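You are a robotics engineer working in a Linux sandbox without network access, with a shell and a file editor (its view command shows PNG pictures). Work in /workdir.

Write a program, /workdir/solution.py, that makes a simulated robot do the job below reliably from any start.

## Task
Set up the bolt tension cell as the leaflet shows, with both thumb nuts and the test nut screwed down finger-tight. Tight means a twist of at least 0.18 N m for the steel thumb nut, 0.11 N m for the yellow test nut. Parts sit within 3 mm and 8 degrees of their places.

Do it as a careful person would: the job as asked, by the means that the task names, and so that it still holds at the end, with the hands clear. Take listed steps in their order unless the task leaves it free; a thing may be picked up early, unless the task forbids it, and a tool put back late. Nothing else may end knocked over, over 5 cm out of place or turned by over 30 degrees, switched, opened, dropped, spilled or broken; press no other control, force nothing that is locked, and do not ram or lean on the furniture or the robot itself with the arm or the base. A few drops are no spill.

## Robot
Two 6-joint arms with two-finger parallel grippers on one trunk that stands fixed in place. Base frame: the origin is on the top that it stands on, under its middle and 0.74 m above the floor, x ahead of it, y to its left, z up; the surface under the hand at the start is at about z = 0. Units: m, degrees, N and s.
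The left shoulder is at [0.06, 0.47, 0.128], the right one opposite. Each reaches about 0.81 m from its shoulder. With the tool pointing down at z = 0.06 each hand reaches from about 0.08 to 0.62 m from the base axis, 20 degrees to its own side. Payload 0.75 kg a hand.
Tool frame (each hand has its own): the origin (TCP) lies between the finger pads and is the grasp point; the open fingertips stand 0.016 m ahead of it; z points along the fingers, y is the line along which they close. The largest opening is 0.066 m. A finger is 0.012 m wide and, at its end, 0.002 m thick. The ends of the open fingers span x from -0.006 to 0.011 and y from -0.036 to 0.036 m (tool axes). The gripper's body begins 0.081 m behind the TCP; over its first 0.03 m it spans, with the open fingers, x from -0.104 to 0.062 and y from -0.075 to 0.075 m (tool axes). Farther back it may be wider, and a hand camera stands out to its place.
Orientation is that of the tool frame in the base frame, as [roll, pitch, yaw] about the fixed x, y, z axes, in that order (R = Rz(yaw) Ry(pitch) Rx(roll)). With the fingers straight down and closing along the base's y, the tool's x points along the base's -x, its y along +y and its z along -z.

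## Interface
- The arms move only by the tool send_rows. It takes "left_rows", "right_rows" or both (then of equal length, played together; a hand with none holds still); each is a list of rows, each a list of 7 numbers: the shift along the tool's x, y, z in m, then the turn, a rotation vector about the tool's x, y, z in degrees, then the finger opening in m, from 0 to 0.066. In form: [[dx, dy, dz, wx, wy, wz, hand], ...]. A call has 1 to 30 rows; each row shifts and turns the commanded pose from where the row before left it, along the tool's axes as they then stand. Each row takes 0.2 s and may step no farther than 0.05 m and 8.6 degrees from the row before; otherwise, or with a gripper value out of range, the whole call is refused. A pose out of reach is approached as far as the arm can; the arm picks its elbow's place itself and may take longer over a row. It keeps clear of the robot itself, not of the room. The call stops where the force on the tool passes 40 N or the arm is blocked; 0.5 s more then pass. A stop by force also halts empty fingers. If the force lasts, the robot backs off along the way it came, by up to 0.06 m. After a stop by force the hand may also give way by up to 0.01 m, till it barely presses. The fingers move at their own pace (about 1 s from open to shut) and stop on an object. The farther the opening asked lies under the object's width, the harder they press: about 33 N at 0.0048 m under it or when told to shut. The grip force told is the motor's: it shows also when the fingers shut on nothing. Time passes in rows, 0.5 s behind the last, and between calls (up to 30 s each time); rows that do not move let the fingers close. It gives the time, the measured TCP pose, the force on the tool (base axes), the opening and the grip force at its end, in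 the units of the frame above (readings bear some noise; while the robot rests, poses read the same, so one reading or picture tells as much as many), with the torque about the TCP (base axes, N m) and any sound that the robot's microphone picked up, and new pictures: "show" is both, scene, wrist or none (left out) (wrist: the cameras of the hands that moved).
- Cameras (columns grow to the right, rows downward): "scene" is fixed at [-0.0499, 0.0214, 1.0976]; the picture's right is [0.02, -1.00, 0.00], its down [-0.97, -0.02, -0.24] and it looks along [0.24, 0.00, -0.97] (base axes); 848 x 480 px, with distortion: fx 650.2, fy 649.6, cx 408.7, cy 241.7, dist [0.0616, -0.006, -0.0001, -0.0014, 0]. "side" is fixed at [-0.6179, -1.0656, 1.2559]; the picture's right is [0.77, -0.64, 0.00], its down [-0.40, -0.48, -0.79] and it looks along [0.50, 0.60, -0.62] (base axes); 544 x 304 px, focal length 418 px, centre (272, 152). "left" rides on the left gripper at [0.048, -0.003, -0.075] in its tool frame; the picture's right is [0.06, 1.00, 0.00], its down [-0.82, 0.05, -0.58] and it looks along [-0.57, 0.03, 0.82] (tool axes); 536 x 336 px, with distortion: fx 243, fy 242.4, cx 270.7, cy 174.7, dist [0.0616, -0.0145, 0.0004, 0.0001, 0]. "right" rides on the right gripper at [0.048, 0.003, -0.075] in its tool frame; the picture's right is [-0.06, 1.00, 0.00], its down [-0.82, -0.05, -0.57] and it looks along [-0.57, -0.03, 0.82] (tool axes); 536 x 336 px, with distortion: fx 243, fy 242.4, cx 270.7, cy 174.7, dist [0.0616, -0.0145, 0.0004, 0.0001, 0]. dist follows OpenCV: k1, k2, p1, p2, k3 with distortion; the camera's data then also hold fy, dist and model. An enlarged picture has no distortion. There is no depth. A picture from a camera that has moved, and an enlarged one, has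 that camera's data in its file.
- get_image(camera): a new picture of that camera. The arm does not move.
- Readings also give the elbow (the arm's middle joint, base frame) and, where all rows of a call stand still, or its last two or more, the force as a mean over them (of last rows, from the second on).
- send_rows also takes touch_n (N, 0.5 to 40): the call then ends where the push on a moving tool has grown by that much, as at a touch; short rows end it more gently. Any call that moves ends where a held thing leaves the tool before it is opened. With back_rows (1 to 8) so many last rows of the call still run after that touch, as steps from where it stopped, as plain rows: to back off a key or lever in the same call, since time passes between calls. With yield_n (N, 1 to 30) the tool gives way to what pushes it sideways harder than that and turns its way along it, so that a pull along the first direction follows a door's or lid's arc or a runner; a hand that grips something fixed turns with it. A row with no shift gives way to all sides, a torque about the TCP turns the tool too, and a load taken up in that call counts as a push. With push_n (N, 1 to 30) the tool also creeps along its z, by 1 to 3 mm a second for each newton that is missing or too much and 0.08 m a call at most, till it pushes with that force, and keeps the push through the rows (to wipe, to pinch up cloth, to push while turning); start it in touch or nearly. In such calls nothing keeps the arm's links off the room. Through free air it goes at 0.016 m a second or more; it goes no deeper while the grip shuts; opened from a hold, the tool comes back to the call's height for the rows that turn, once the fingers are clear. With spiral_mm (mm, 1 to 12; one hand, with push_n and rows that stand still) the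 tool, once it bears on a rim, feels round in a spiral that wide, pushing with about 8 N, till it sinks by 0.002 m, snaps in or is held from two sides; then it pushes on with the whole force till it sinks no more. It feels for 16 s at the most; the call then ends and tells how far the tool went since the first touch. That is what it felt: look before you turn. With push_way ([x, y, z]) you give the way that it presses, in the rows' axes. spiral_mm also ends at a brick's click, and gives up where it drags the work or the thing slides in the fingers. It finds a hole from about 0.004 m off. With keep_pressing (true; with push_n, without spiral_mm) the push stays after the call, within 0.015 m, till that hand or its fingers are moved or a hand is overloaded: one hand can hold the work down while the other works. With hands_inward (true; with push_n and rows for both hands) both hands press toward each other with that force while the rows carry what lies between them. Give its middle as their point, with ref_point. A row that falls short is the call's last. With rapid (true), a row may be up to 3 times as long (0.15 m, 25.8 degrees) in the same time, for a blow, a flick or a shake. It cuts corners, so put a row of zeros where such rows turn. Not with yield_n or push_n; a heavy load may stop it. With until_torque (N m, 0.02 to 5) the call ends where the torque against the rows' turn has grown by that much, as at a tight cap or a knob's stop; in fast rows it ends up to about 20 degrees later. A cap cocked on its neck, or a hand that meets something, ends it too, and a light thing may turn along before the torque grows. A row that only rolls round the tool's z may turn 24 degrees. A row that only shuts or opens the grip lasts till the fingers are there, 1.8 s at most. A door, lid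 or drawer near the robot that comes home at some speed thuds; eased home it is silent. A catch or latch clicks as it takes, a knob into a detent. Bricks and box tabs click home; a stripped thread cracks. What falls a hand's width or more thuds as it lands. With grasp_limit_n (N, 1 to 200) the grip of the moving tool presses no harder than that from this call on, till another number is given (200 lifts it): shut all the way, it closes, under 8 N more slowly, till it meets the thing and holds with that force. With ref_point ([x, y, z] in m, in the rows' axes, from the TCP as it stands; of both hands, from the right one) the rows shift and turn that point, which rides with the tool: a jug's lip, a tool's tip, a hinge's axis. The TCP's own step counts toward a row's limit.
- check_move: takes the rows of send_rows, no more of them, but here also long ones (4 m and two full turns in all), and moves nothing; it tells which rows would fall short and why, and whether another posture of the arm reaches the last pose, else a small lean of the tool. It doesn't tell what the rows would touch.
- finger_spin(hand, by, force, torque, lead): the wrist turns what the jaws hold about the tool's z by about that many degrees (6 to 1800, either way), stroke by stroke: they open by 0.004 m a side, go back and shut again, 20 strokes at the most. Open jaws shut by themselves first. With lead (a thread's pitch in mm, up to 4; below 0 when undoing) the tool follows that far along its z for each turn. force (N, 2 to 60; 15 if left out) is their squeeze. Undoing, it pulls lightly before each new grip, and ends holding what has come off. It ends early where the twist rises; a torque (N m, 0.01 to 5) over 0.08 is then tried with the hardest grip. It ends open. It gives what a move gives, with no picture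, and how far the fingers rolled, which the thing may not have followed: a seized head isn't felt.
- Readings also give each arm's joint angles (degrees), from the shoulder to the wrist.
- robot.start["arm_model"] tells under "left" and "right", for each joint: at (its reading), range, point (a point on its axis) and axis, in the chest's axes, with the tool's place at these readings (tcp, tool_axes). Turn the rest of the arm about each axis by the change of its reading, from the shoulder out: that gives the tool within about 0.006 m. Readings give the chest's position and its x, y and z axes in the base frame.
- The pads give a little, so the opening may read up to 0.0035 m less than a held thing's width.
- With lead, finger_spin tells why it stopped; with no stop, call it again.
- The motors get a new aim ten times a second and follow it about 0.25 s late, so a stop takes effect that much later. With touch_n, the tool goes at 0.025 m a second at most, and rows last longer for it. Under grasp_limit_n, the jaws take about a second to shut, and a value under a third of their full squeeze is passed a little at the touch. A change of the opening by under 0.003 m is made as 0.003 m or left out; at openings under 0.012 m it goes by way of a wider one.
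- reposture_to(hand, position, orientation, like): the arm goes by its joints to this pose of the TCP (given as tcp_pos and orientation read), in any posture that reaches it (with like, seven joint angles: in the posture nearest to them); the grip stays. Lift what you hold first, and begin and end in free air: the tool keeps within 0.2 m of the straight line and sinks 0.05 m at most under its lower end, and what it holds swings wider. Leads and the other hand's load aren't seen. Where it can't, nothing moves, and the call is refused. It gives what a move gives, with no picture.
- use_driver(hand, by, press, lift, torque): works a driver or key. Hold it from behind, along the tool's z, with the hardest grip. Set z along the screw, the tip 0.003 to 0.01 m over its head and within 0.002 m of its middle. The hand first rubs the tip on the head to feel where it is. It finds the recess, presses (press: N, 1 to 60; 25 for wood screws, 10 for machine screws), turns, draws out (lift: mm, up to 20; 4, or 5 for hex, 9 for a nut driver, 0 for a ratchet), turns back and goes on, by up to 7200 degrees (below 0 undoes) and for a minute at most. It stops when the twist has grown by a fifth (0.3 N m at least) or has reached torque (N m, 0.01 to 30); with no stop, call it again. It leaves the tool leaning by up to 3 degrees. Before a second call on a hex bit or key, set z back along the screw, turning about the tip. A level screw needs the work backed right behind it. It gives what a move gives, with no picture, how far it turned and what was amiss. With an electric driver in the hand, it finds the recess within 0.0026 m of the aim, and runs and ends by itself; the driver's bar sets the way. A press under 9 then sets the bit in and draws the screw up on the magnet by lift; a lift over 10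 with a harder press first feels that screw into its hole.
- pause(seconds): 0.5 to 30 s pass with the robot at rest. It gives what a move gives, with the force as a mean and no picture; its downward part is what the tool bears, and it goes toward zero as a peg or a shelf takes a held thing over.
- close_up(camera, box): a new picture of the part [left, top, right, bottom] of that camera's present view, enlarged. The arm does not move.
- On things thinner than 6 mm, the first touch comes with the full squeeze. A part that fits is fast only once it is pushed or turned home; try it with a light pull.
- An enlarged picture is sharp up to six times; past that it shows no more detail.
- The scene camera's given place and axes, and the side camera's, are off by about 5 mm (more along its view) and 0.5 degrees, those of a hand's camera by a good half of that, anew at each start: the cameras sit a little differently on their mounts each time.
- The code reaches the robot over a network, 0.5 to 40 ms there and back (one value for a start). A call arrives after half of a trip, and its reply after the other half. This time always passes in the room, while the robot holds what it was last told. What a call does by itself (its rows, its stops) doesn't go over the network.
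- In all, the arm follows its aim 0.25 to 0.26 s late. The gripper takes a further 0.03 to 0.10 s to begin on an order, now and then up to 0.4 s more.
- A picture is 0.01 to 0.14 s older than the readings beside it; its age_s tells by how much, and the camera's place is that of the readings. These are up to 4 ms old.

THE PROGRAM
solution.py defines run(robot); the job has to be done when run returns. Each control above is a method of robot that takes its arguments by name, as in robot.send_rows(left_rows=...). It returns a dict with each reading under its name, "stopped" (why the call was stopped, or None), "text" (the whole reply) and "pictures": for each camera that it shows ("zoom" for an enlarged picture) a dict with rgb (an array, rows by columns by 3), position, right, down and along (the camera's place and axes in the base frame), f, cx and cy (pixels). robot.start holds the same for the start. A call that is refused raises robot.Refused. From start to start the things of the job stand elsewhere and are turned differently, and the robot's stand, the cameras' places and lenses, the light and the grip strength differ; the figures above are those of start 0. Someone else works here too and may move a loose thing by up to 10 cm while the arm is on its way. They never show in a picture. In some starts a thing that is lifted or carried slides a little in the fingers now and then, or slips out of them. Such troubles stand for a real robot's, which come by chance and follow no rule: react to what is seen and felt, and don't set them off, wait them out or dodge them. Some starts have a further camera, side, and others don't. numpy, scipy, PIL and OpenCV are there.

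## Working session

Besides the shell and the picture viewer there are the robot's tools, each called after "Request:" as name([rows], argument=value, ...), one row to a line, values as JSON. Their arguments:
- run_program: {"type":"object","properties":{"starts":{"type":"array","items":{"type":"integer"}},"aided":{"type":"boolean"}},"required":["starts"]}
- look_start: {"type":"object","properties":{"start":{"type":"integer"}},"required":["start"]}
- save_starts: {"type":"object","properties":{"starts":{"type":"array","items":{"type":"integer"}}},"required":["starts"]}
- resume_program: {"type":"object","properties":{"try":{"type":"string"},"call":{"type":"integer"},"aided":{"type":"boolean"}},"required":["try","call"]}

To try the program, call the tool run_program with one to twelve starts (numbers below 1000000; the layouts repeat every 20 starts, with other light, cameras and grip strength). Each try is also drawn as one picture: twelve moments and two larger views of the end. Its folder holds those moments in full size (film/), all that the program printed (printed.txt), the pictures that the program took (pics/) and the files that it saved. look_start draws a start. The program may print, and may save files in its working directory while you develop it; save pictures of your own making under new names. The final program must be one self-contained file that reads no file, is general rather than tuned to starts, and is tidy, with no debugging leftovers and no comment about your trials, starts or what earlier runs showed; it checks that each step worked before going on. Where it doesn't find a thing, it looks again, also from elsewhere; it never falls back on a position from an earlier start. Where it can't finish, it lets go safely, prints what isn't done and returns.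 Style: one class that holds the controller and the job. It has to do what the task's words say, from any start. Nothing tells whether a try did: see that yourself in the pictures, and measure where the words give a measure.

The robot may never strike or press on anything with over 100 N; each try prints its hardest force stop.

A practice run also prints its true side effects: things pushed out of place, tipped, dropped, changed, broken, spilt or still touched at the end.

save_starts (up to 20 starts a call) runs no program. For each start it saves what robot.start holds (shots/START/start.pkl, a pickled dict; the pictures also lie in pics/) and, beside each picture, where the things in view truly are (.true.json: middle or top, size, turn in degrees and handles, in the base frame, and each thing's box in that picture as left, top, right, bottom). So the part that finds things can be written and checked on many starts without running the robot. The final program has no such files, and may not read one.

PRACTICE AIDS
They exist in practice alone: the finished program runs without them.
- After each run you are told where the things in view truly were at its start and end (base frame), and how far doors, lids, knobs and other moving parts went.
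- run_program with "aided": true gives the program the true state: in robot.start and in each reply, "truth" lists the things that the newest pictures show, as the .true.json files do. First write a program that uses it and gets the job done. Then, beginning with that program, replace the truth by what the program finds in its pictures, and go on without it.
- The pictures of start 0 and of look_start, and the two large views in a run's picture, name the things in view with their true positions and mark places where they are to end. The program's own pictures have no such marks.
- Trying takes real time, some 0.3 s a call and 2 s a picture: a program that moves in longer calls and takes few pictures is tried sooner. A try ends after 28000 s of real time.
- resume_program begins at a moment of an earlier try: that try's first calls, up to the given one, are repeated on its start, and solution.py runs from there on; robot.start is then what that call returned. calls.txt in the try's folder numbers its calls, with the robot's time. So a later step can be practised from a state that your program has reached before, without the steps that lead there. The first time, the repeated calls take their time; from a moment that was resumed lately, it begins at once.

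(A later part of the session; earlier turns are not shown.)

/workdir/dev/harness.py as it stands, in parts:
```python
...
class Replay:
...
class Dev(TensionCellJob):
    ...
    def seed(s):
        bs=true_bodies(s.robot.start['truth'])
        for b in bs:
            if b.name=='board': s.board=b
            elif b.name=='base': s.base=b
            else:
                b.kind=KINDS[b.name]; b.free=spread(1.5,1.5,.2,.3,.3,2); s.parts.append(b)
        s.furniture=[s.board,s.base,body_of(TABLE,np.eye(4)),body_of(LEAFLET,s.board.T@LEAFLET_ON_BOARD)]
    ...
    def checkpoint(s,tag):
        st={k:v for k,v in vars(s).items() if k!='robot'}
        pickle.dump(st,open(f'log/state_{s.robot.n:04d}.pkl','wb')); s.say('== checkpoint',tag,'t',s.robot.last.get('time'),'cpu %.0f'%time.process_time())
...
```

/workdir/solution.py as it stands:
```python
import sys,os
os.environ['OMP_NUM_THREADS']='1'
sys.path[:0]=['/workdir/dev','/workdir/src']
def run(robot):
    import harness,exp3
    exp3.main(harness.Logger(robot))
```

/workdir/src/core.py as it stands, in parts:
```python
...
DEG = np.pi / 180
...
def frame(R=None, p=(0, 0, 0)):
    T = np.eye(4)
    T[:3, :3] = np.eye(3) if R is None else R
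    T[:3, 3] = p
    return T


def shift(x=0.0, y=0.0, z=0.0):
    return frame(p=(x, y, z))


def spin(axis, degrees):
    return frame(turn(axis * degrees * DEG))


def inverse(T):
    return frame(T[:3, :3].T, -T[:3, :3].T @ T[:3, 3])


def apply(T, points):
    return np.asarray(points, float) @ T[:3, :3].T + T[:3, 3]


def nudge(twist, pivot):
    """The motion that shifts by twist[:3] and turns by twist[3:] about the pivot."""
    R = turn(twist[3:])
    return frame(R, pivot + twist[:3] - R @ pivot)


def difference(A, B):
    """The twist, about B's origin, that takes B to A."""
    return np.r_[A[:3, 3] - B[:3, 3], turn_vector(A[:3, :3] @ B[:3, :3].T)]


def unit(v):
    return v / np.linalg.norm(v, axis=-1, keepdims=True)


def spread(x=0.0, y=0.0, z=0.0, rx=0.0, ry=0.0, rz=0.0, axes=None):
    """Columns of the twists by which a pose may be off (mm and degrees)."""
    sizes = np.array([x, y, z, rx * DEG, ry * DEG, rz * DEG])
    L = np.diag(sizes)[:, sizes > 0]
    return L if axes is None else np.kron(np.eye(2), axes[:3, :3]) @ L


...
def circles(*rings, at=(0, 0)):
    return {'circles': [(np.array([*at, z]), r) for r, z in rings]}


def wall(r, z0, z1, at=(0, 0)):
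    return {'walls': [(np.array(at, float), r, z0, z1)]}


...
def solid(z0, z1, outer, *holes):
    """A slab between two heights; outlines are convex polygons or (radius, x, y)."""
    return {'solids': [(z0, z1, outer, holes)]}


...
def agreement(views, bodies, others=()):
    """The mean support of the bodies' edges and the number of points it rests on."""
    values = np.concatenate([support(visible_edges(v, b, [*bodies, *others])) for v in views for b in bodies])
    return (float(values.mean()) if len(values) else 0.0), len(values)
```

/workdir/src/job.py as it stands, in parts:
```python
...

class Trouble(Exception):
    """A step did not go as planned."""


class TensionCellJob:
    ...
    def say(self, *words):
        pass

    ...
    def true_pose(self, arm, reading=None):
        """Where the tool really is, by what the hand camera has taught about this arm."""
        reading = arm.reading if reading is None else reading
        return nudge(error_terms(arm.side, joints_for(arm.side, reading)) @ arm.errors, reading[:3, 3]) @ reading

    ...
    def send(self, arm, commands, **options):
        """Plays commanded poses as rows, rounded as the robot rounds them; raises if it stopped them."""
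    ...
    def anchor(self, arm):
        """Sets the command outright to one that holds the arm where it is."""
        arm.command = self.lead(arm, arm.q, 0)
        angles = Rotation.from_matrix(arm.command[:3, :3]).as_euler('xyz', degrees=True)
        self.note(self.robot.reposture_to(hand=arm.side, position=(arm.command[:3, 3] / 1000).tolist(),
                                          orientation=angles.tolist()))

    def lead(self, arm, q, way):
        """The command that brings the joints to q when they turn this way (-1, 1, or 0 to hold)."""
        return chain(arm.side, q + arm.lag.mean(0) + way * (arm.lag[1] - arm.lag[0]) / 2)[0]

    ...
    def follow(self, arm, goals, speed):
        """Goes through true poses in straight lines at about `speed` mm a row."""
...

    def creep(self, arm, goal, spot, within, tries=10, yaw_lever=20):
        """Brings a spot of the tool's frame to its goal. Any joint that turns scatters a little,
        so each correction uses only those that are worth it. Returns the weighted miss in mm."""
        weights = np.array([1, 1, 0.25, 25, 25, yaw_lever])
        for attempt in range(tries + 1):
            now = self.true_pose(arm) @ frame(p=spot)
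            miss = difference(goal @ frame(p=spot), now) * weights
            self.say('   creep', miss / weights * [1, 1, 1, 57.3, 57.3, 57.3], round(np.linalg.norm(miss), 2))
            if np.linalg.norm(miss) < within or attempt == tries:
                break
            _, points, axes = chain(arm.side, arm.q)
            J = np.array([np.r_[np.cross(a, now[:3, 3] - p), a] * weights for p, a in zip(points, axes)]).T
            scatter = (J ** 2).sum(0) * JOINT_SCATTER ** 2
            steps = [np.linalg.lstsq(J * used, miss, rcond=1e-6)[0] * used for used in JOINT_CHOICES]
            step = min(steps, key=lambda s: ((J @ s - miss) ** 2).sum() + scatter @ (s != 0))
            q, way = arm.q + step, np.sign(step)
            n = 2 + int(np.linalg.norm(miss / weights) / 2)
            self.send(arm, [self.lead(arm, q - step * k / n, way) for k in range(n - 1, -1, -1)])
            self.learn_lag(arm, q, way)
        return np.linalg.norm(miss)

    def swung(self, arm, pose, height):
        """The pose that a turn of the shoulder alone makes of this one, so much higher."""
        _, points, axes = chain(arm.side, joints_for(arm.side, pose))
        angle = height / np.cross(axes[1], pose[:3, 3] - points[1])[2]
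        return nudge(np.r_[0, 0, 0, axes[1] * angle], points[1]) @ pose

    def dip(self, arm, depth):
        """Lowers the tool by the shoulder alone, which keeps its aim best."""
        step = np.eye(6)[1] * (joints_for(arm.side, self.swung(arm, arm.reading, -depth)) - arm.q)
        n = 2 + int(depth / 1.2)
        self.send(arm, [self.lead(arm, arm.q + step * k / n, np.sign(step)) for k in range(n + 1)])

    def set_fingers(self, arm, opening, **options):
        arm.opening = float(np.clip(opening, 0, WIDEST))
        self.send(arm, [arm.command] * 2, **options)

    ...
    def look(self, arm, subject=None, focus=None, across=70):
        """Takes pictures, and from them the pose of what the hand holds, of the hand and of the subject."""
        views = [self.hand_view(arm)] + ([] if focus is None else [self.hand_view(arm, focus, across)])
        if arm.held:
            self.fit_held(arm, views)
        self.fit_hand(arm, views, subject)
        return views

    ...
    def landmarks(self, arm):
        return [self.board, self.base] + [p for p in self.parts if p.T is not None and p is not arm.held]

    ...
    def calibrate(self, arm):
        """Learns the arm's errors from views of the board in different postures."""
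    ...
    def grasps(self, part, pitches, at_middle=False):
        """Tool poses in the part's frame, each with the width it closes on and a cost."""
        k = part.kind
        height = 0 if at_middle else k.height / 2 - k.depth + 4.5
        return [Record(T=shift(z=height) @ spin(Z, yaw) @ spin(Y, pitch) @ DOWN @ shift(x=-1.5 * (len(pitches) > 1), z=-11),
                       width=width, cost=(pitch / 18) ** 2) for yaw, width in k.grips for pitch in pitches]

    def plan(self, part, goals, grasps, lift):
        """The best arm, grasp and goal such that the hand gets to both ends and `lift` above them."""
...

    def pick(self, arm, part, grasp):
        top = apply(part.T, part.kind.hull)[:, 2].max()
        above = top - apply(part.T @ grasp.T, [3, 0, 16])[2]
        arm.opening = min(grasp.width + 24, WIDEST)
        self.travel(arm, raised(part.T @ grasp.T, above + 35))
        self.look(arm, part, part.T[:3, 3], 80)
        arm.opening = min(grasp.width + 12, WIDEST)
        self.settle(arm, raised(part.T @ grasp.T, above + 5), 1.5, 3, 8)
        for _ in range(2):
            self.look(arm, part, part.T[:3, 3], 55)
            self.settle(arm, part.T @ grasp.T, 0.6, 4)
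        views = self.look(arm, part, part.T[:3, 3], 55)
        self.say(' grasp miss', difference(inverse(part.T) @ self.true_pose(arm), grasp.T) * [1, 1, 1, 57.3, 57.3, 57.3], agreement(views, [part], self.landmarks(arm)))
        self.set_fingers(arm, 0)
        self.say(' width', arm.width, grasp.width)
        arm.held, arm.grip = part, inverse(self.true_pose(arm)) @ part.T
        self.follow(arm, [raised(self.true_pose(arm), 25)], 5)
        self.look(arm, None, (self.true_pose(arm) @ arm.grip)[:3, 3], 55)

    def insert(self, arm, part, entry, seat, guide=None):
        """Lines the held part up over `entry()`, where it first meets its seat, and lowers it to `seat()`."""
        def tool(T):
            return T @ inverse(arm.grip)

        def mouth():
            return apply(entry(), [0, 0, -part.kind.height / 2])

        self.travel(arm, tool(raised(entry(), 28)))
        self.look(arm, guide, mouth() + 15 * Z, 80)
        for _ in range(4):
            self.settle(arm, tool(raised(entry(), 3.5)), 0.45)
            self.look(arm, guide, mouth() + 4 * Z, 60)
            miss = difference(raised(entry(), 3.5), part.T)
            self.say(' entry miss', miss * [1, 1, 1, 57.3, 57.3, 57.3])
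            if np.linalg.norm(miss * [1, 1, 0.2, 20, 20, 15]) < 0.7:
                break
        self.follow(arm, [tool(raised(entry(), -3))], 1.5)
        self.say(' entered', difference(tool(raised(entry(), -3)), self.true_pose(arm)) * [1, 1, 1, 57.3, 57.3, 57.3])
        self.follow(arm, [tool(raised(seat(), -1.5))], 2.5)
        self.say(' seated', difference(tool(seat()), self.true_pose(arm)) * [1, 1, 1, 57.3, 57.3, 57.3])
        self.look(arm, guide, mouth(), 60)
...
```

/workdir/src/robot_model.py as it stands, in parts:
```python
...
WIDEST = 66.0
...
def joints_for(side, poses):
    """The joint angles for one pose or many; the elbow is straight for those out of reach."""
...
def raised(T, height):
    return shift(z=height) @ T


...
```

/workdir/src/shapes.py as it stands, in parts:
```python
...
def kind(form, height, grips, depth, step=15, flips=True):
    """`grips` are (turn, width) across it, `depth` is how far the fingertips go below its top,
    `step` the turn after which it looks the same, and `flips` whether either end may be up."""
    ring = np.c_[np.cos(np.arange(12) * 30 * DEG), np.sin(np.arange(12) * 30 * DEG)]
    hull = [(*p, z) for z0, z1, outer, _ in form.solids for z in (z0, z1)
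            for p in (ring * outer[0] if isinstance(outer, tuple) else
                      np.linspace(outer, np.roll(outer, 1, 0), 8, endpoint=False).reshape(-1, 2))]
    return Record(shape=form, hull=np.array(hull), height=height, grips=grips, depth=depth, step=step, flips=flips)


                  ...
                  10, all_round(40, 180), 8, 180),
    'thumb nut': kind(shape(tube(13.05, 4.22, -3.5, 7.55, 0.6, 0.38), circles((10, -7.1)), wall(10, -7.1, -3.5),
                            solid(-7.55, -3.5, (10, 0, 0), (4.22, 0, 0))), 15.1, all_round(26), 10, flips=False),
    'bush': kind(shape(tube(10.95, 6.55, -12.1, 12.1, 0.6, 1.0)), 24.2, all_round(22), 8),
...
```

View /workdir/tmp/a.png

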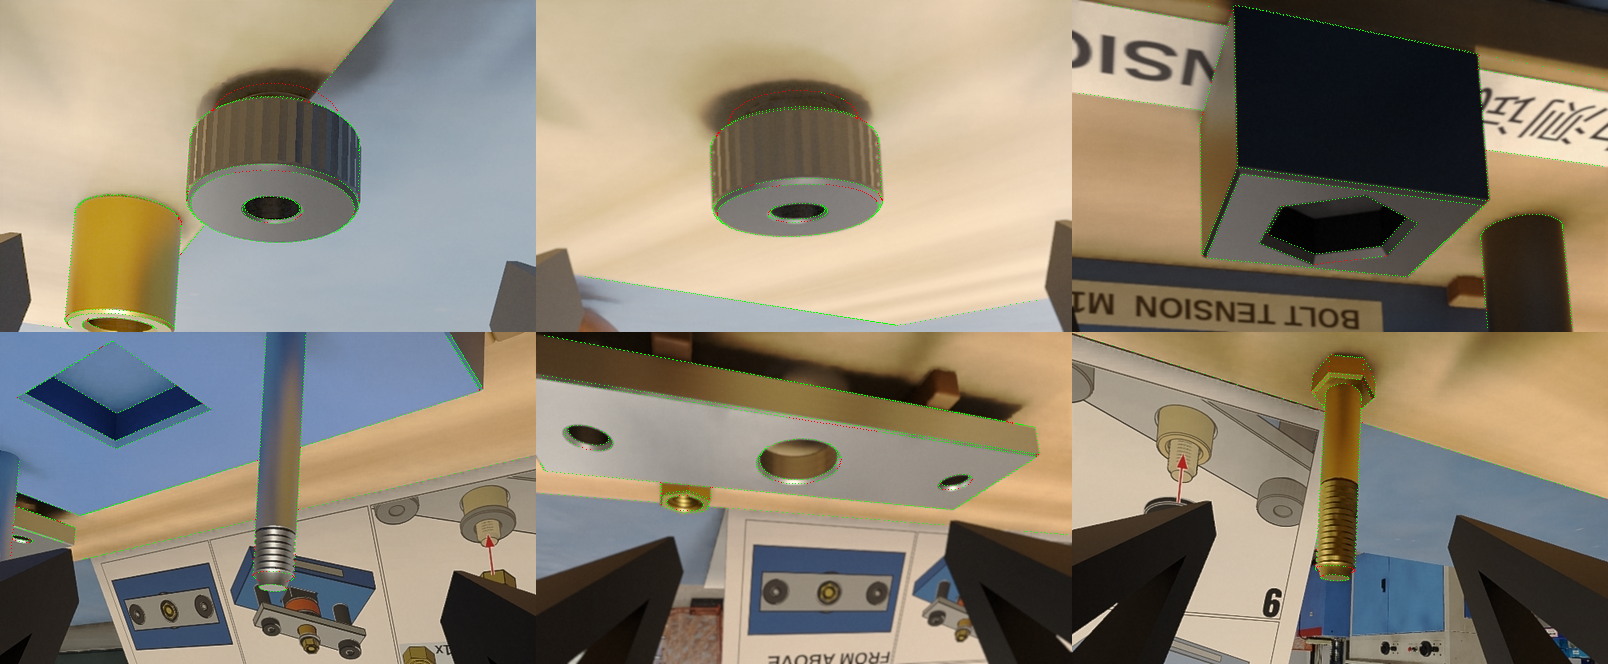

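```bash
cd /workdir && python3 - <<'EOF'
s=open('src/shapes.py').read()
s=s.replace("""circles((10, -7.1)), wall(10, -7.1, -3.5),
                            solid(-7.55, -3.5, (10, 0, 0), (4.22, 0, 0)))""","""circles((8, -7.3)), wall(8, -7.3, -3.5),
                            solid(-7.55, -3.5, (8, 0, 0), (4.22, 0, 0)))""")
open('src/shapes.py','w').write(s)
s=open('src/job.py').read()
a=s.index('    def pick(self')
s=s[:a]+'''    def pick(self, arm, part, grasp):
        def over(height):
            pose = part.T @ grasp.T
            up = unit(Z - pose[:3, 1] * pose[2, 1])
            depth = (apply(part.T, part.kind.hull) @ up).max() - apply(pose, [3, 0, 16]) @ up
            return frame(p=up * (depth + height)) @ pose

        arm.opening = min(grasp.width + 24, WIDEST)
        self.travel(arm, over(30))
        self.look(arm, part, part.T[:3, 3], 80)
        arm.opening = min(grasp.width + 12, WIDEST)
        self.follow(arm, [over(6)], 8)
        self.look(arm, part, part.T[:3, 3], 55)
        self.creep(arm, over(6), GRIP_POINT, 1.5, 2, 10)
        self.follow(arm, [raised(part.T @ grasp.T, 1)], 4)
        self.creep(arm, part.T @ grasp.T, GRIP_POINT, grasp.within, 5, 10, 0.7)
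        self.say(' grasp miss', difference(inverse(part.T) @ self.true_pose(arm), grasp.T) * [1, 1, 1, 57.3, 57.3, 57.3])
        self.set_fingers(arm, 0)
        self.say(' width', arm.width, grasp.width)
        arm.held, arm.grip = part, inverse(self.true_pose(arm)) @ part.T
        arm.grip[1, 3] = inverse(grasp.T)[1, 3]
        self.follow(arm, [raised(self.true_pose(arm), 20)], 5)
        self.look(arm, None, self.held_pose(arm)[:3, 3], 55)

    def held_pose(self, arm):
        return self.true_pose(arm) @ arm.grip

    def line_up(self, arm, entry, guide):
        """Brings the held part's lower end to just over `entry()`, where it first meets its seat."""
        foot = np.array([0, 0, -arm.held.kind.height / 2])
        self.travel(arm, raised(entry(), 25) @ inverse(arm.grip))
        self.look(arm, guide, apply(entry(), foot) + 15 * Z, 80)
        self.follow(arm, [self.swung(arm, entry() @ inverse(arm.grip), HOVER + 2)], 5)
        for _ in range(4):
            self.look(arm, guide, apply(entry(), foot) + 4 * Z, 60)
            hover = self.swung(arm, entry() @ inverse(arm.grip), HOVER)
            aim = (arm, hover, apply(arm.grip, foot))
            if self.creep(*aim, 0.9, 0, arm.held.kind.lever) < 0.9:
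                break
            self.creep(*aim, 0.6, 4, arm.held.kind.lever)

    def press_down(self, arm, pose, beyond):
        """Lowers the held part to a pose and presses on a little; returns how far above the pose it stays."""
        self.follow(arm, [raised(pose, -beyond) @ inverse(arm.grip)], 2.5)
        self.say('  pressed', difference(self.held_pose(arm), pose) * [1, 1, 1, 57.3, 57.3, 57.3])
        return self.held_pose(arm)[2, 3] - pose[2, 3]

    def wiggle(self, arm, size):
        middle = arm.command
        angles = np.arange(12) * 60 * DEG
        twists = [[size * np.cos(a), size * np.sin(a), 0, 0, 0, size * np.sin(1.5 * a) / 40] for a in angles]
        self.send(arm, [nudge(np.array(t), middle[:3, 3]) @ middle for t in twists] + [middle])
        self.say('  wiggled', self.held_pose(arm)[:3, 3])

    def insert(self, arm, entry, seat, guide):
        for _ in range(4):
            self.line_up(arm, entry, guide)
            self.dip(arm, self.held_pose(arm)[2, 3] - entry()[2, 3] + 3)
            self.say('  dipped', difference(self.held_pose(arm), entry()) * [1, 1, 1, 57.3, 57.3, 57.3])
            travel = entry()[2, 3] - seat()[2, 3]
            for pose, slack in [(raised(entry(), -7), 3)] * int(travel > 12) + [(seat(), 1.2)]:
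                if self.press_down(arm, pose, 2) > slack and self.press_down(arm, pose, 6) > slack:
                    self.wiggle(arm, 2.5)
                    if self.held_pose(arm)[2, 3] > pose[2, 3] + slack:
                        break
            else:
                return
            self.follow(arm, [raised(entry(), 8) @ inverse(arm.grip)], 4)
        raise Trouble(f'the {arm.held.name} does not go home')

    def release(self, arm):
        part = arm.held
        part.T = self.held_pose(arm)
        self.send(arm, [self.lead(arm, arm.q, 0)] * 2)
        self.set_fingers(arm, arm.width + 12)
        arm.held = None
        self.follow(arm, [raised(self.true_pose(arm), 35)], 6)
        part.prior, part.free = part.T, spread(1, 1, 1.5, 1.5, 1.5, 3)
        views = self.look(arm, part, part.T[:3, 3], 70)
        self.say(' released', part.name, difference(inverse(self.base.T) @ part.T, np.eye(4)) * [1, 1, 1, 57.3, 57.3, 57.3], agreement(views, [part], self.landmarks(arm)))
        part.prior, part.free = part.T, spread(0.5, 0.5, 0.3, 0.5, 0.5, 1)
'''
s=s.replace("""within, tries=10, yaw_lever=20):""","""within, tries, yaw_lever, height_share=0.25):""").replace("np.array([1, 1, 0.25, 25, 25, yaw_lever])","np.array([1, 1, height_share, 20, 20, yaw_lever])")
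s=s.replace("""width=width, cost=(pitch / 18) ** 2) for""","""width=width, within=1.2 if len(pitches) > 1 else 0.7, cost=(pitch / 18) ** 2) for""")
s=s.replace("class Trouble(Exception):","HOVER = 3.5\nGRIP_POINT = np.array([0, 0, 11.0])\n\n\nclass Trouble(Exception):")
open('src/job.py','w').write(s)
s=open('src/shapes.py').read()
s=s.replace("""    return Record(shape=form, hull=np.array(hull), height=height, grips=grips, depth=depth, step=step, flips=flips)""","""    lever = np.abs(hull)[:, :2].max() * (step > 15)
    return Record(shape=form, hull=np.array(hull), height=height, grips=grips, depth=depth, step=step, flips=flips,
                  lever=max(lever, 3))""")
open('src/shapes.py','w').write(s)
EOF
cat > dev/exp1.py <<'EOF'
from harness import *
def steps_of(j):
    P=lambda n,k=0: sorted([p for p in j.parts if p.name==n],key=lambda p:-p.T[1,3])[k]
    holder,bolt,ring,plate,bush,washer,nut=[P(n) for n in('holder','bolt','ring','plate','bush','washer','test nut')]
    sl=[P('sleeve',0),P('sleeve',1)]; tn=[P('thumb nut',0),P('thumb nut',1)]
    Bs=j.base.T
    def onbolt(z): 
        T=bolt.T; p=T[:3,3]+T[:3,2]*(z-T[2,3])/T[2,2]; return frame(Bs[:3,:3],p)
    btop=107.6
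    return [(holder,lambda:Bs@shift(z=34+12),lambda:Bs@shift(z=24+12),None),
           (bolt,lambda:holder.T@shift(z=12+33.8),lambda:holder.T@shift(z=4+33.8),holder),
           (ring,lambda:onbolt(btop+11.1),lambda:onbolt(48+11.1),bolt),
           (sl[0],lambda:Bs@shift(-55,0,88.8+18.6),lambda:Bs@shift(-55,0,34+18.6),None),
           (sl[1],lambda:Bs@shift(55,0,88.8+18.6),lambda:Bs@shift(55,0,34+18.6),None),
           (plate,lambda:Bs@shift(z=88.8+5),lambda:Bs@shift(z=71.2+5),None),
           (tn[0],lambda:Bs@shift(-55,0,88.8+7.55),lambda:Bs@shift(-55,0,81.2+7.55),None),
           (tn[1],lambda:Bs@shift(55,0,88.8+7.55),lambda:Bs@shift(55,0,81.2+7.55),None),
           (bush,lambda:onbolt(btop+12.1),lambda:onbolt(70.2+12.1),bolt),
           (washer,lambda:onbolt(btop+2),lambda:onbolt(94.4+2),bolt),
           (nut,lambda:onbolt(btop+5.4),lambda:onbolt(98.5+5.4),bolt)]
def main(robot):
    j=Dev(robot); j.seed()
    for a in j.arms.values(): j.anchor(a)
    for a in j.arms.values(): j.calibrate(a)
    for part,entry,seat,guide in steps_of(j):
        j.checkpoint(part.name)
        isnut='nut' in part.name
        turns=[spin(Z,a) for a in range(0,360,part.kind.step)]
        goals=[seat()@t for t in turns]
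        pl=j.plan(part,goals,j.grasps(part,(0,) if isnut else (0,-10,-20,10,20)),max(entry()[2,3]-seat()[2,3]+25,40))
        t=inverse(seat())@pl.goal
        j.say('plan',part.name,pl.arm.side,round(pl.cost,2),joints_for(pl.arm.side,part.T@pl.grasp.T)/DEG,joints_for(pl.arm.side,pl.goal@pl.grasp.T)/DEG,pl.grasp.cost)
        arm=pl.arm
        j.pick(arm,part,pl.grasp)
        if isnut:
            j.line_up(arm,lambda:entry()@t,guide)
            j.checkpoint('lined up')
            return
        j.insert(arm,lambda:entry()@t,lambda:seat()@t,guide)
        j.release(arm)
    j.checkpoint('end')
EOF
sed -i 's/exp3/exp1/g' solution.py
cat > tmp/t2.py <<'EOF'
from harness import *
import exp1
r=Replay('011_start3'); j=Dev(r); j.seed()
for part,entry,seat,guide in exp1.steps_of(j):
    isnut='nut' in part.name; t0=time.time()
    turns=[spin(Z,a) for a in range(0,360,part.kind.step)]
    goals=[seat()@t for t in turns]
    pl=j.plan(part,goals,j.grasps(part,(0,) if isnut else (0,-10,-20,10,20)),max(entry()[2,3]-seat()[2,3]+25,40))
    print(part.name,pl and (pl.arm.side,round(pl.cost,2),joints_for(pl.arm.side,part.T@pl.grasp.T)/DEG,joints_for(pl.arm.side,pl.goal@pl.grasp.T)/DEG,pl.grasp.cost),time.time()-t0)
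    part.T=pl.goal if pl else seat()
EOF
./py tmp/t2.py
```

```text
holder ('right', np.float64(0.05), array([ 73.34,  27.38,  87.03,   0.  ,  65.58, -14.66]), array([ 60.2 ,  33.85,  73.41,  -0.  ,  72.74, -29.8 ]), 0.0) 0.016057729721069336
bolt ('left', np.float64(0.35), array([-41.6 ,  22.03,  93.16,   3.26,  55.22, -17.24]), array([-62.91,  38.16,  60.07,  -2.19,  72.  ,  12.59]), 0.308641975308642) 0.023995637893676758
ring ('left', np.float64(0.41), array([-31.55,   5.43, 123.46,   1.2 ,  41.14,  -5.39]), array([-63.91,  38.63,  62.22,   0.73,  69.18,  -4.1 ]), 0.308641975308642) 0.041819095611572266
sleeve ('left', np.float64(0.0), array([-68.7 ,  28.9 ,  83.29,   0.  ,  67.81,   1.3 ]), array([-60.94,  35.77,  66.93,   0.  ,  77.3 ,  -0.94]), 0.0) 0.04155731201171875
sleeve ('right', np.float64(0.38), array([ 29.77, -13.24, 142.17,  -2.02,  60.93,  -9.1 ]), array([ 58.06,  30.73,  76.37,  -2.93,  82.48, -16.32]), 0.308641975308642) 0.05210375785827637
plate ('right', np.float64(0.13), array([ 37.79,  15.03, 108.29,   0.  ,  56.68, -52.21]), array([ 60.2 ,  32.02,  69.92,   0.  ,  78.05, -29.8 ]), 0.0) 0.014074325561523438
thumb nut ('left', np.float64(0.0), array([-24.68,  -4.75, 136.4 ,   0.  ,  48.36,  -0.68]), array([-60.95,  34.14,  63.74,  -0.  ,  82.12,  -0.95]), 0.0) 0.019920825958251953
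thumb nut ('right', np.float64(0.01), array([ 35.7 ,  -7.11, 139.05,  -0.  ,  48.06,   2.7 ]), array([56.66, 21.77, 84.25,  0.  , 73.99, -3.34]), 0.0) 0.01935577392578125
bush ('left', np.float64(0.54), array([-23.77,  -3.69, 133.12,   1.27,  40.61,  -5.66]), array([-63.91,  37.54,  58.33,   0.7 ,  74.16,  -4.04]), 0.308641975308642) 0.04178023338317871
washer ('right', np.float64(0.01), array([ 53.64,  10.64, 115.71,   0.  ,  53.65,  -6.36]), array([60.11, 31.32, 67.49, -0.  , 81.2 ,  0.11]), 0.0) 0.04098081588745117
test nut ('right', np.float64(0.29), array([ 29.88,  19.47, 102.91,   0.  ,  57.61, -85.12]), array([ 60.11,  30.68,  66.76,  -0.  ,  82.56, -14.89]), 0.0) 0.020998716354370117
```

Request:
run_program(starts=[3,17], aided=true)

```text
start 3: the program ran to its end; ended at 414 s after 262 calls; force stops 0; side effects: cell knob0 is still touched; picture: runs/012_start3/film.png
truly, at the start (base frame, m): bolt head holder middle [0.193, -0.027, 0.024], turned 88.0 degrees; yellow test bolt middle [0.42, 0.163, 0.046], turned -161.0 degrees; load cell ring middle [0.365, 0.286, 0.023], turned 18.0 degrees; cell spacer sleeve middle [0.232, 0.029, 0.031], turned -40.0 degrees; cell spacer sleeve middle [0.224, -0.384, 0.031], turned -50.0 degrees; bearing plate middle [0.365, -0.235, 0.025], turned -90.0 degrees; brass bolt bush middle [0.342, 0.349, 0.024], turned 26.0 degrees; hardened washer middle [0.27, -0.185, 0.023], turned -90.0 degrees; steel thumb nut middle [0.295, 0.362, 0.02], turned 126.0 degrees; steel thumb nut middle [0.259, -0.327, 0.02], turned -42.0 degrees; yellow test nut middle [0.415, -0.266, 0.017], turned -95.0 degrees; tension cell base middle [0.31, -0.035, 0.05], turned -90.0 degrees; tension cell work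 board middle [0.31, -0.035, 0.013], turned -90.0 degrees; tension cell leaflet middle [0.545, -0.035, 0.133], turned -90.0 degrees
truly, at the end (base frame, m): bolt head holder middle [0.311, -0.036, 0.036], turned 90.0 degrees; yellow test bolt middle [0.311, -0.036, 0.074], turned 150.0 degrees; load cell ring middle [0.311, -0.036, 0.059], turned -15.0 degrees; cell spacer sleeve middle [0.31, 0.02, 0.053], turned -30.0 degrees; cell spacer sleeve middle [0.31, -0.09, 0.053], turned -15.0 degrees; bearing plate middle [0.31, -0.036, 0.076], turned -90.0 degrees; brass bolt bush middle [0.342, 0.349, 0.024], turned 26.0 degrees; hardened washer middle [0.27, -0.185, 0.023], turned -90.0 degrees; steel thumb nut middle [0.31, 0.02, 0.102], turned 90.0 degrees; steel thumb nut middle [0.259, -0.327, 0.02], turned -42.0 degrees; yellow test nut middle [0.415, -0.266, 0.017], turned -95.0 degrees; tension cell base middle [0.31, -0.035, 0.05], turned -90.0 degrees; tension cell work board middle [0.31, -0.035, 0.013], turned -90.0 degrees; tension cell leaflet middle [0.545, -0.035, 0.133], turned -90.0 degrees; orange cloth middle [0.279, -0.532, 0.022], its own corners [[0.346, -0.505, 0.017], [0.326, -0.617, 0.022], [0.333, -0.561, 0.052], [0.242, -0.446, 0.001]], 22% lying open

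start 17: the program crashed; ended at 157 s after 83 calls; force stops 0; side effects: none; picture: runs/012_start17/film.png
truly, at the start (base frame, m): bolt head holder middle [0.245, 0.255, 0.024], turned 66.0 degrees; yellow test bolt middle [0.384, -0.125, 0.046], turned -5.0 degrees; load cell ring middle [0.398, 0.219, 0.023], turned 85.0 degrees; cell spacer sleeve middle [0.29, 0.16, 0.031], turned -52.0 degrees; cell spacer sleeve middle [0.24, -0.369, 0.031], turned -149.0 degrees; bearing plate middle [0.365, -0.235, 0.025], turned -90.0 degrees; brass bolt bush middle [0.405, 0.322, 0.024], turned 116.0 degrees; hardened washer middle [0.27, -0.185, 0.023], turned -90.0 degrees; steel thumb nut middle [0.265, 0.345, 0.02], turned 16.0 degrees; steel thumb nut middle [0.217, -0.28, 0.02], turned 51.0 degrees; yellow test nut middle [0.363, -0.382, 0.017], turned -154.0 degrees; tension cell base middle [0.31, -0.035, 0.05], turned -90.0 degrees; tension cell work board middle [0.31, -0.035, 0.013], turned -90.0 degrees; tension cell leaflet middle [0.549, -0.03, 0.133], turned -90.0 degrees
truly, at the end (base frame, m): bolt head holder middle [0.31, -0.035, 0.036], turned 90.0 degrees; yellow test bolt middle [0.384, -0.125, 0.046], turned -5.0 degrees; load cell ring middle [0.398, 0.219, 0.023], turned 85.0 degrees; cell spacer sleeve middle [0.29, 0.16, 0.031], turned -52.0 degrees; cell spacer sleeve middle [0.24, -0.369, 0.031], turned -149.0 degrees; bearing plate middle [0.365, -0.235, 0.025], turned -90.0 degrees; brass bolt bush middle [0.405, 0.322, 0.024], turned 116.0 degrees; hardened washer middle [0.27, -0.185, 0.023], turned -90.0 degrees; steel thumb nut middle [0.265, 0.345, 0.02], turned 16.0 degrees; steel thumb nut middle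 [0.217, -0.28, 0.02], turned 51.0 degrees; yellow test nut middle [0.363, -0.382, 0.017], turned -154.0 degrees; tension cell base middle [0.31, -0.035, 0.05], turned -90.0 degrees; tension cell work board middle [0.31, -0.035, 0.013], turned -90.0 degrees; tension cell leaflet middle [0.549, -0.03, 0.133], turned -90.0 degrees; orange cloth middle [0.279, -0.532, 0.022], its own corners [[0.346, -0.505, 0.017], [0.326, -0.617, 0.022], [0.333, -0.561, 0.052], [0.242, -0.446, 0.001]], 22% lying open
Traceback (most recent call last):
  File "solution.py", line 6, in run
    exp1.main(harness.Logger(robot))
    ~~~~~~~~~^^^^^^^^^^^^^^^^^^^^^^^
  File "/workdir/dev/exp1.py", line 34, in main
    j.pick(arm,part,pl.grasp)
    ~~~~~~^^^^^^^^^^^^^^^^^^^
  File "/workdir/src/job.py", line 359, in pick
    self.travel(arm, over(30))
    ~~~~~~~~~~~^^^^^^^^^^^^^^^
  File "/workdir/src/job.py", line 154, in travel
    self.park(other)
    ~~~~~~~~~^^^^^^^
  File "/workdir/src/job.py", line 178, in park
    self.cross(arm, shift(250, side * 680, 230) @ spin(Z, side * 45) @ DOWN, 28)
    ~~~~~~~~~~^^^^^^^^^^^^^^^^^^^^^^^^^^^^^^^^^^^^^^^^^^^^^^^^^^^^^^^^^^^^^^^^^^
  File "/workdir/src/job.py", line 174, in cross
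    self.follow(arm, corners + [goal], speed)
    ~~~~~~~~~~~^^^^^^^^^^^^^^^^^^^^^^^^^^^^^^
  File "/workdir/src/job.py", line 94, in follow
    raise Trouble(f"a pose is out of the {arm.side} arm's reach")
job.Trouble: a pose is out of the left arm's reach
```

```bash
cd /workdir; cut -c1-150 runs/012_start3/say.txt | sed -n '15,400p' | grep -v "look " | cut -c1-110 | head -230
```

```text
[44] == checkpoint holder t None cpu 15
[44] plan holder right 0.05 [ 73.34  27.38  87.03   0.    65.58 -14.66] [ 60.2   33.85  73.41  -0.    72.74 -2
[50]    creep [ 0.37  0.96  3.49  0.38 -0.07  0.05] 1.36
[51]    creep [ 0.13  0.46  2.33  0.39 -0.06  0.07] 1.71
[52]    creep [ 0.04  0.78  1.44  0.49 -0.06  0.07] 1.29
[53]    creep [-0.37  0.57  1.03  0.39 -0.14 -0.43] 1.0
[53]  grasp miss [-0.48 -0.4  -1.03  0.13  0.4   0.43]
[54]  width 27.799999999999997 28
[57]   held [   0.67 1115.  ] [-0.24 -0.09 -0.1   0.1   0.07 -0.48] [0.02 0.02 0.04 0.05 0.11 0.05]
[60]   held [  0.66 958.  ] [-0.05 -0.01  0.1   0.05 -0.07  0.04] [0.03 0.03 0.05 0.07 0.14 0.07]
[63]   held [   0.63 1052.  ] [ 0.07  0.02 -0.14 -0.08  0.05 -0.03] [0.02 0.02 0.04 0.06 0.11 0.05]
[63]    creep [-0.99  0.7  -1.22 -0.22  0.03 -0.03] 1.26
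[63]    creep [-0.99  0.7  -1.22 -0.22  0.03 -0.03] 1.26
[64]    creep [-0.54  0.6  -0.91 -0.21 -0.07 -0.02] 0.85
[65]    creep [-0.19 -0.2  -0.53 -0.41 -0.19  0.28] 0.35
[67]   held [   0.64 1014.  ] [-0.   -0.01 -0.04  0.   -0.04 -0.01] [0.02 0.02 0.05 0.06 0.13 0.05]
[67]    creep [-0.17 -0.2  -0.81 -0.47 -0.21  0.27] 0.38
[68]   dipped [-0.48 -0.14 -6.    0.08  0.57 -0.1 ]
[69]   pressed [-0.13  0.08 -0.18  0.11 -0.02 -0.09]
[74]  released holder [  0.39   0.06  36.15  -1.43  -1.34 179.32] (0.6752556777935886, 952)
[74] == checkpoint bolt t None cpu 20
[74] plan bolt left 0.35 [-41.6   22.03  93.16   3.26  55.22 -17.24] [-63.04  37.04  62.18  -1.97  69.82  13.1
[83]    creep [ 0.36  0.7   2.45 -0.12 -0.28  0.02] 1.01
[84]    creep [ 0.71 -2.01  1.99 -0.38 -0.18 -0.16] 2.55
[85]    creep [ 0.64 -0.73  1.62 -0.03 -0.12 -0.1 ] 1.49
[86]    creep [ 0.44 -0.61  1.32  0.   -0.05  0.3 ] 1.19
[86]  grasp miss [ 0.2  -0.73 -1.31 -0.01 -0.05 -0.3 ]
[87]  width 10.8 12
[90]   held [  0.68 498.  ] [-0.43  0.06  0.25  0.08  0.04 -0.03] [0.11 0.05 0.16 0.06 0.1  0.25]
[93]   held [  0.69 404.  ] [-0.12  0.01  0.22  0.17  0.17  0.58] [0.06 0.16 0.19 0.18 0.1  0.28]
[96]   held [  0.69 476.  ] [ 0.43 -0.02 -0.7   0.03 -0.46  0.03] [0.05 0.13 0.15 0.15 0.09 0.21]
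[96]    creep [-1.19 -1.02  1.48  0.23  0.28  0.06] 1.62
[96]    creep [-1.19 -1.02  1.48  0.23  0.28  0.06] 1.62
[97]    creep [-0.94 -0.14  1.71  0.45  0.24 -0.01] 1.06
[98]    creep [-0.05  0.5   1.85  0.65 -0.   -0.45] 0.72
[99]    creep [ 0.45 -0.88  1.15  0.29 -0.01  0.31] 1.04
[100]    creep [-0.31  0.58  1.44  0.61  0.08 -0.17] 0.78
[102]   held [  0.68 475.  ] [ 0.06 -0.01 -0.1  -0.08 -0.02  0.12] [0.05 0.13 0.15 0.15 0.09 0.23]
[102]    creep [-0.17  0.62  1.16  0.69  0.21  0.01] 0.75
[103]   dipped [-0.26  0.26 -7.4  -0.2   0.06 -0.04]
[104]   pressed [ 0.54 -0.55  0.5  -0.36 -0.09 -0.03]
[109]  released bolt [   0.34    0.47   73.58    0.1    -0.02 -119.71] (0.681117615486389, 608)
[109] == checkpoint ring t None cpu 27
[109] plan ring left 0.42 [-31.55   5.43 123.46   1.2   41.14  -5.39] [-63.88  38.76  61.99   0.72  69.28  -4.
[115]    creep [ 0.19  0.33 -1.09 -0.18 -0.02 -0.27] 0.48
[116]    creep [ 0.36  1.24  0.47  0.05 -0.04 -0.19] 1.33
[117]    creep [-0.18  0.41  0.44 -0.13  0.05 -0.23] 0.55
[117]  grasp miss [ 0.02 -0.47 -0.44  0.11 -0.09  0.23]
[118]  width 42.8 43.4
[121]   held [   0.83 1670.  ] [ 0.31 -0.    0.01 -0.13 -0.    0.1 ] [0.03 0.02 0.04 0.07 0.06 1.91]
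[124]   held [   0.8 1590. ] [ 0.01  0.01 -0.   -0.14  0.1   0.09] [0.02 0.03 0.04 0.08 0.09 1.91]
[127]   held [   0.81 1651.  ] [ 0.01 -0.04 -0.    0.19 -0.05 -0.13] [0.02 0.02 0.04 0.07 0.08 1.91]
[127]    creep [ 0.06 -0.63  8.95 -0.95 -0.46 -0.19] 2.36
[127]    creep [ 0.06 -0.63  8.95 -0.95 -0.46 -0.19] 2.36
[128]    creep [-0.14 -0.54 10.75 -0.71 -0.68 -1.82] 2.77
[129]    creep [ 0.01 -0.9   9.23 -0.68 -0.79 -3.02] 2.51
[130]    creep [ 0.98  0.03  8.71 -0.56 -0.69 -0.5 ] 2.41
[131]    creep [-1.2  -0.81  5.58 -0.54  0.01 -0.  ] 2.02
[133]   held [   0.79 1658.  ] [-0.02  0.    0.06 -0.07  0.06  0.05] [0.02 0.02 0.04 0.07 0.08 1.91]
[133]    creep [-0.79 -0.79  5.58 -0.66  0.1   0.05] 1.8
[133]    creep [-0.79 -0.79  5.58 -0.66  0.1   0.05] 1.8
[134]    creep [ 1.22  0.07  4.78 -0.26 -0.35 -0.14] 1.71
[135]    creep [-0.02 -0.07  1.49  0.01  0.04 -0.67] 0.38
[137]   held [   0.79 1647.  ] [ 0.02  0.02 -0.   -0.    0.07  0.  ] [0.02 0.02 0.04 0.07 0.07 1.91]
[137]    creep [-0.24 -0.42  1.63  0.06 -0.05 -0.65] 0.63
[138]   dipped [ 0.06  0.58 -1.85 -0.13  0.05  0.75]
[139]   pressed [-0.22  0.77 -4.39  0.37  0.23  0.33]
[140]   pressed [-0.03 -0.32  0.45  0.01  0.06  0.14]
[145]  released ring [-0.02  0.84 60.07 -0.1   0.39 75.15] (0.8181947917517653, 1280)
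[145] == checkpoint sleeve t None cpu 34
[145] plan sleeve left 0.0 [-68.7   28.9   83.29   0.    67.81   1.3 ] [-60.94  35.77  66.93   0.    77.3   -0
[151]    creep [-0.59  0.64 -3.42  0.67  0.2  -0.11] 1.24
[152]    creep [-0.68  0.86 -3.84  0.69  0.15 -0.07] 2.92
[153]    creep [-1.22  1.51 -2.87  0.82  0.41 -0.15] 2.81
[154]    creep [-0.7   1.29 -2.55  0.76  0.28 -0.16] 2.32
[155]    creep [ 0.08 -0.4   0.36  0.1   0.04 -0.18] 0.48
[155]  grasp miss [-0.34  0.26 -0.36 -0.05 -0.09  0.18]
[156]  width 16.8 18
[159]   held [  0.74 518.  ] [-0.01  0.03 -0.07 -0.16 -0.09 -0.  ] [0.03 0.05 0.1  0.07 0.07 2.  ]
[162]   held [  0.81 468.  ] [-0.04 -0.02  0.03  0.05 -0.02  0.  ] [0.04 0.05 0.11 0.08 0.08 2.  ]
[165]   held [  0.82 533.  ] [ 0.01  0.02  0.03 -0.06  0.03 -0.  ] [0.03 0.04 0.09 0.07 0.06 2.  ]
[165]    creep [ 1.69 -2.14  4.28 -0.03  0.18 -0.03] 2.93
[165]    creep [ 1.69 -2.14  4.28 -0.03  0.18 -0.03] 2.93
[166]    creep [ 0.14 -0.19  4.17  0.49  0.5  -3.7 ] 1.11
[167]    creep [-0.42  0.69 -1.26  1.    0.82 -3.7 ] 1.0
[168]    creep [ 0.56  0.44 -0.64  0.77  0.67 -2.32] 0.82
[169]    creep [-0.67 -0.54 -0.    0.49  0.86 -3.43] 0.94
[171]   held [  0.83 535.  ] [ 0.02 -0.   -0.04  0.01 -0.01 -0.  ] [0.03 0.04 0.09 0.07 0.07 2.  ]
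[171]    creep [-0.31 -0.64  0.04  0.52  0.82 -3.5 ] 0.81
[172]   dipped [-0.06 -0.3  -1.91 -0.65 -0.78  3.59]
[173]   pressed [ 0.9  -2.18  5.7  -0.7  -0.31  0.12]
[174]   pressed [ 0.38 -1.16 -6.23 -0.08  0.05 -0.12]
[175]   pressed [ 0.07 -0.29 -0.13 -0.06 -0.01 -0.13]
[180]  released sleeve [-55.59  -0.36  53.    -0.03   0.13  59.87] (0.7636092880719862, 426)
[180] == checkpoint sleeve t None cpu 40
[180] plan sleeve right 0.38 [ 29.77 -13.24 142.17  -2.02  60.93  -9.1 ] [ 58.06  30.73  76.37  -2.93  82.48 -
[188]    creep [-0.2   0.09 -0.99 -0.18  0.39  0.38] 0.37
[189]    creep [-0.91 -0.71 -1.48 -0.14  0.39  0.24] 1.56
[190]    creep [-0.01 -0.78  0.37  0.   -0.02 -0.42] 0.82
[190]  grasp miss [-0.6   0.51 -0.37 -0.02  0.01  0.42]
[191]  width 16.6 18
[194]   held [  0.66 503.  ] [-0.08 -0.17  0.22  0.38 -0.27  0.28] [0.04 0.03 0.12 0.09 0.08 1.91]
[197]   held [  0.65 452.  ] [ 0.    0.03  0.06 -0.07  0.09 -0.05] [0.04 0.04 0.14 0.09 0.11 1.91]
[200]   held [  0.64 523.  ] [ 0.14  0.01 -0.26 -0.05  0.02 -0.04] [0.03 0.04 0.11 0.07 0.09 1.91]
[200]    creep [ 1.29 -0.35  3.3   0.25 -0.52 -0.13] 1.59
[200]    creep [ 1.29 -0.35  3.3   0.25 -0.52 -0.13] 1.59
[201]    creep [ 0.79 -0.5   2.9   0.18 -0.32  0.23] 1.19
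[202]    creep [-1.13  0.13  1.6   0.33 -0.11 -0.92] 1.21
[203]    creep [ 0.79 -1.46  1.48 -0.18 -0.89 -3.63] 1.74
[204]    creep [-0.24  0.1   1.2   0.31 -0.21 -0.6 ] 0.42
[206]   held [  0.64 529.  ] [-0.03  0.01  0.04 -0.03 -0.   -0.02] [0.03 0.04 0.11 0.07 0.09 1.91]
[206]    creep [-0.17 -0.    1.    0.25 -0.26 -0.68] 0.33
[207]   dipped [ 0.73  0.39 -3.98 -0.53  0.36  0.74]
[208]   pressed [ 0.34  0.31 -4.56 -0.26  0.13  0.25]
[209]   pressed [ 0.11  0.8   0.04 -0.09  0.    0.08]
[214]  released sleeve [54.44  0.28 52.02 -0.13 -0.05 75.09] (0.7157324922994798, 449)
[214] == checkpoint plate t None cpu 46
[214] plan plate right 0.13 [ 37.79  15.03 108.29   0.    56.68 -52.21] [ 60.2   32.02  69.92   0.    78.05 -2
[220]    creep [-0.73  0.44 -0.54 -0.23  0.34  0.37] 0.88
[221]    creep [-0.6   0.52 -1.27 -0.1   0.16  0.1 ] 1.2
[221]  grasp miss [ 0.54  0.57  1.27  0.16  0.1  -0.1 ]
[222]  width 39.800000000000004 40
[225]   held [   0.73 1204.  ] [ 0.2  -0.1   0.09 -0.14 -0.03 -0.11] [0.01 0.04 0.05 0.07 0.26 0.03]
[228]   held [   0.76 1193.  ] [-0.12  0.01  0.31  0.54 -0.26 -0.21] [0.02 0.05 0.06 0.07 0.31 0.03]
[231]   held [   0.74 1199.  ] [ 0.03 -0.02 -0.08  0.25  0.07  0.09] [0.01 0.04 0.05 0.06 0.25 0.03]
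[231]    creep [ 0.39  0.35 -0.96  0.19  0.25  0.12] 0.6
[232]   dipped [-0.4  -0.24 -6.06 -0.67  0.01 -0.05]
[233]   pressed [-0.52 -0.   -4.04 -0.48  0.21  0.13]
[234]   pressed [-0.36 -0.32 -0.58 -0.07  0.02  0.12]
[239]  released plate [ 0.01 -0.18 75.46  0.56  0.07  0.01] (0.7596664023252198, 1115)
[239] == checkpoint thumb nut t None cpu 52
[239] plan thumb nut left 0.0 [-24.68  -4.75 136.4    0.    48.36  -0.68] [-60.95  34.14  63.74  -0.    82.12 
[247]    creep [-2.69  1.09 -2.97  0.46  0.52 -0.05] 3.0
[248]    creep [-0.36  0.01 -2.35  0.09 -0.3  -0.09] 0.7
[249]    creep [-1.67  0.52 -3.91  0.37  0.57 -0.02] 3.26
[250]    creep [-1.3   0.77 -1.48  0.18  0.12 -0.33] 1.84
[251]    creep [-0.84 -0.08 -0.08  0.05 -0.18  0.17] 0.85
[252]    creep [-0.47  0.   -0.25  0.15 -0.45  0.26] 0.53
[252]  grasp miss [-0.3  -0.46  0.25  0.45 -0.15 -0.26]
[253]  width 24.6 26
[256]   held [  0.69 624.  ] [-0.3   0.08 -0.35 -0.21 -0.25 -0.01] [0.05 0.03 0.09 0.22 0.15 2.  ]
[259]   held [  0.76 536.  ] [-0.06 -0.02  0.08  0.   -0.17  0.  ] [0.04 0.06 0.12 0.2  0.23 2.  ]
[262]   held [  0.76 622.  ] [ 0.05  0.   -0.06  0.15  0.17  0.  ] [0.04 0.05 0.09 0.16 0.19 2.  ]
[262]    creep [ 0.04 -0.43 -2.13  0.42  0.1   0.01] 0.7
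[262] == checkpoint lined up t None cpu 56
```

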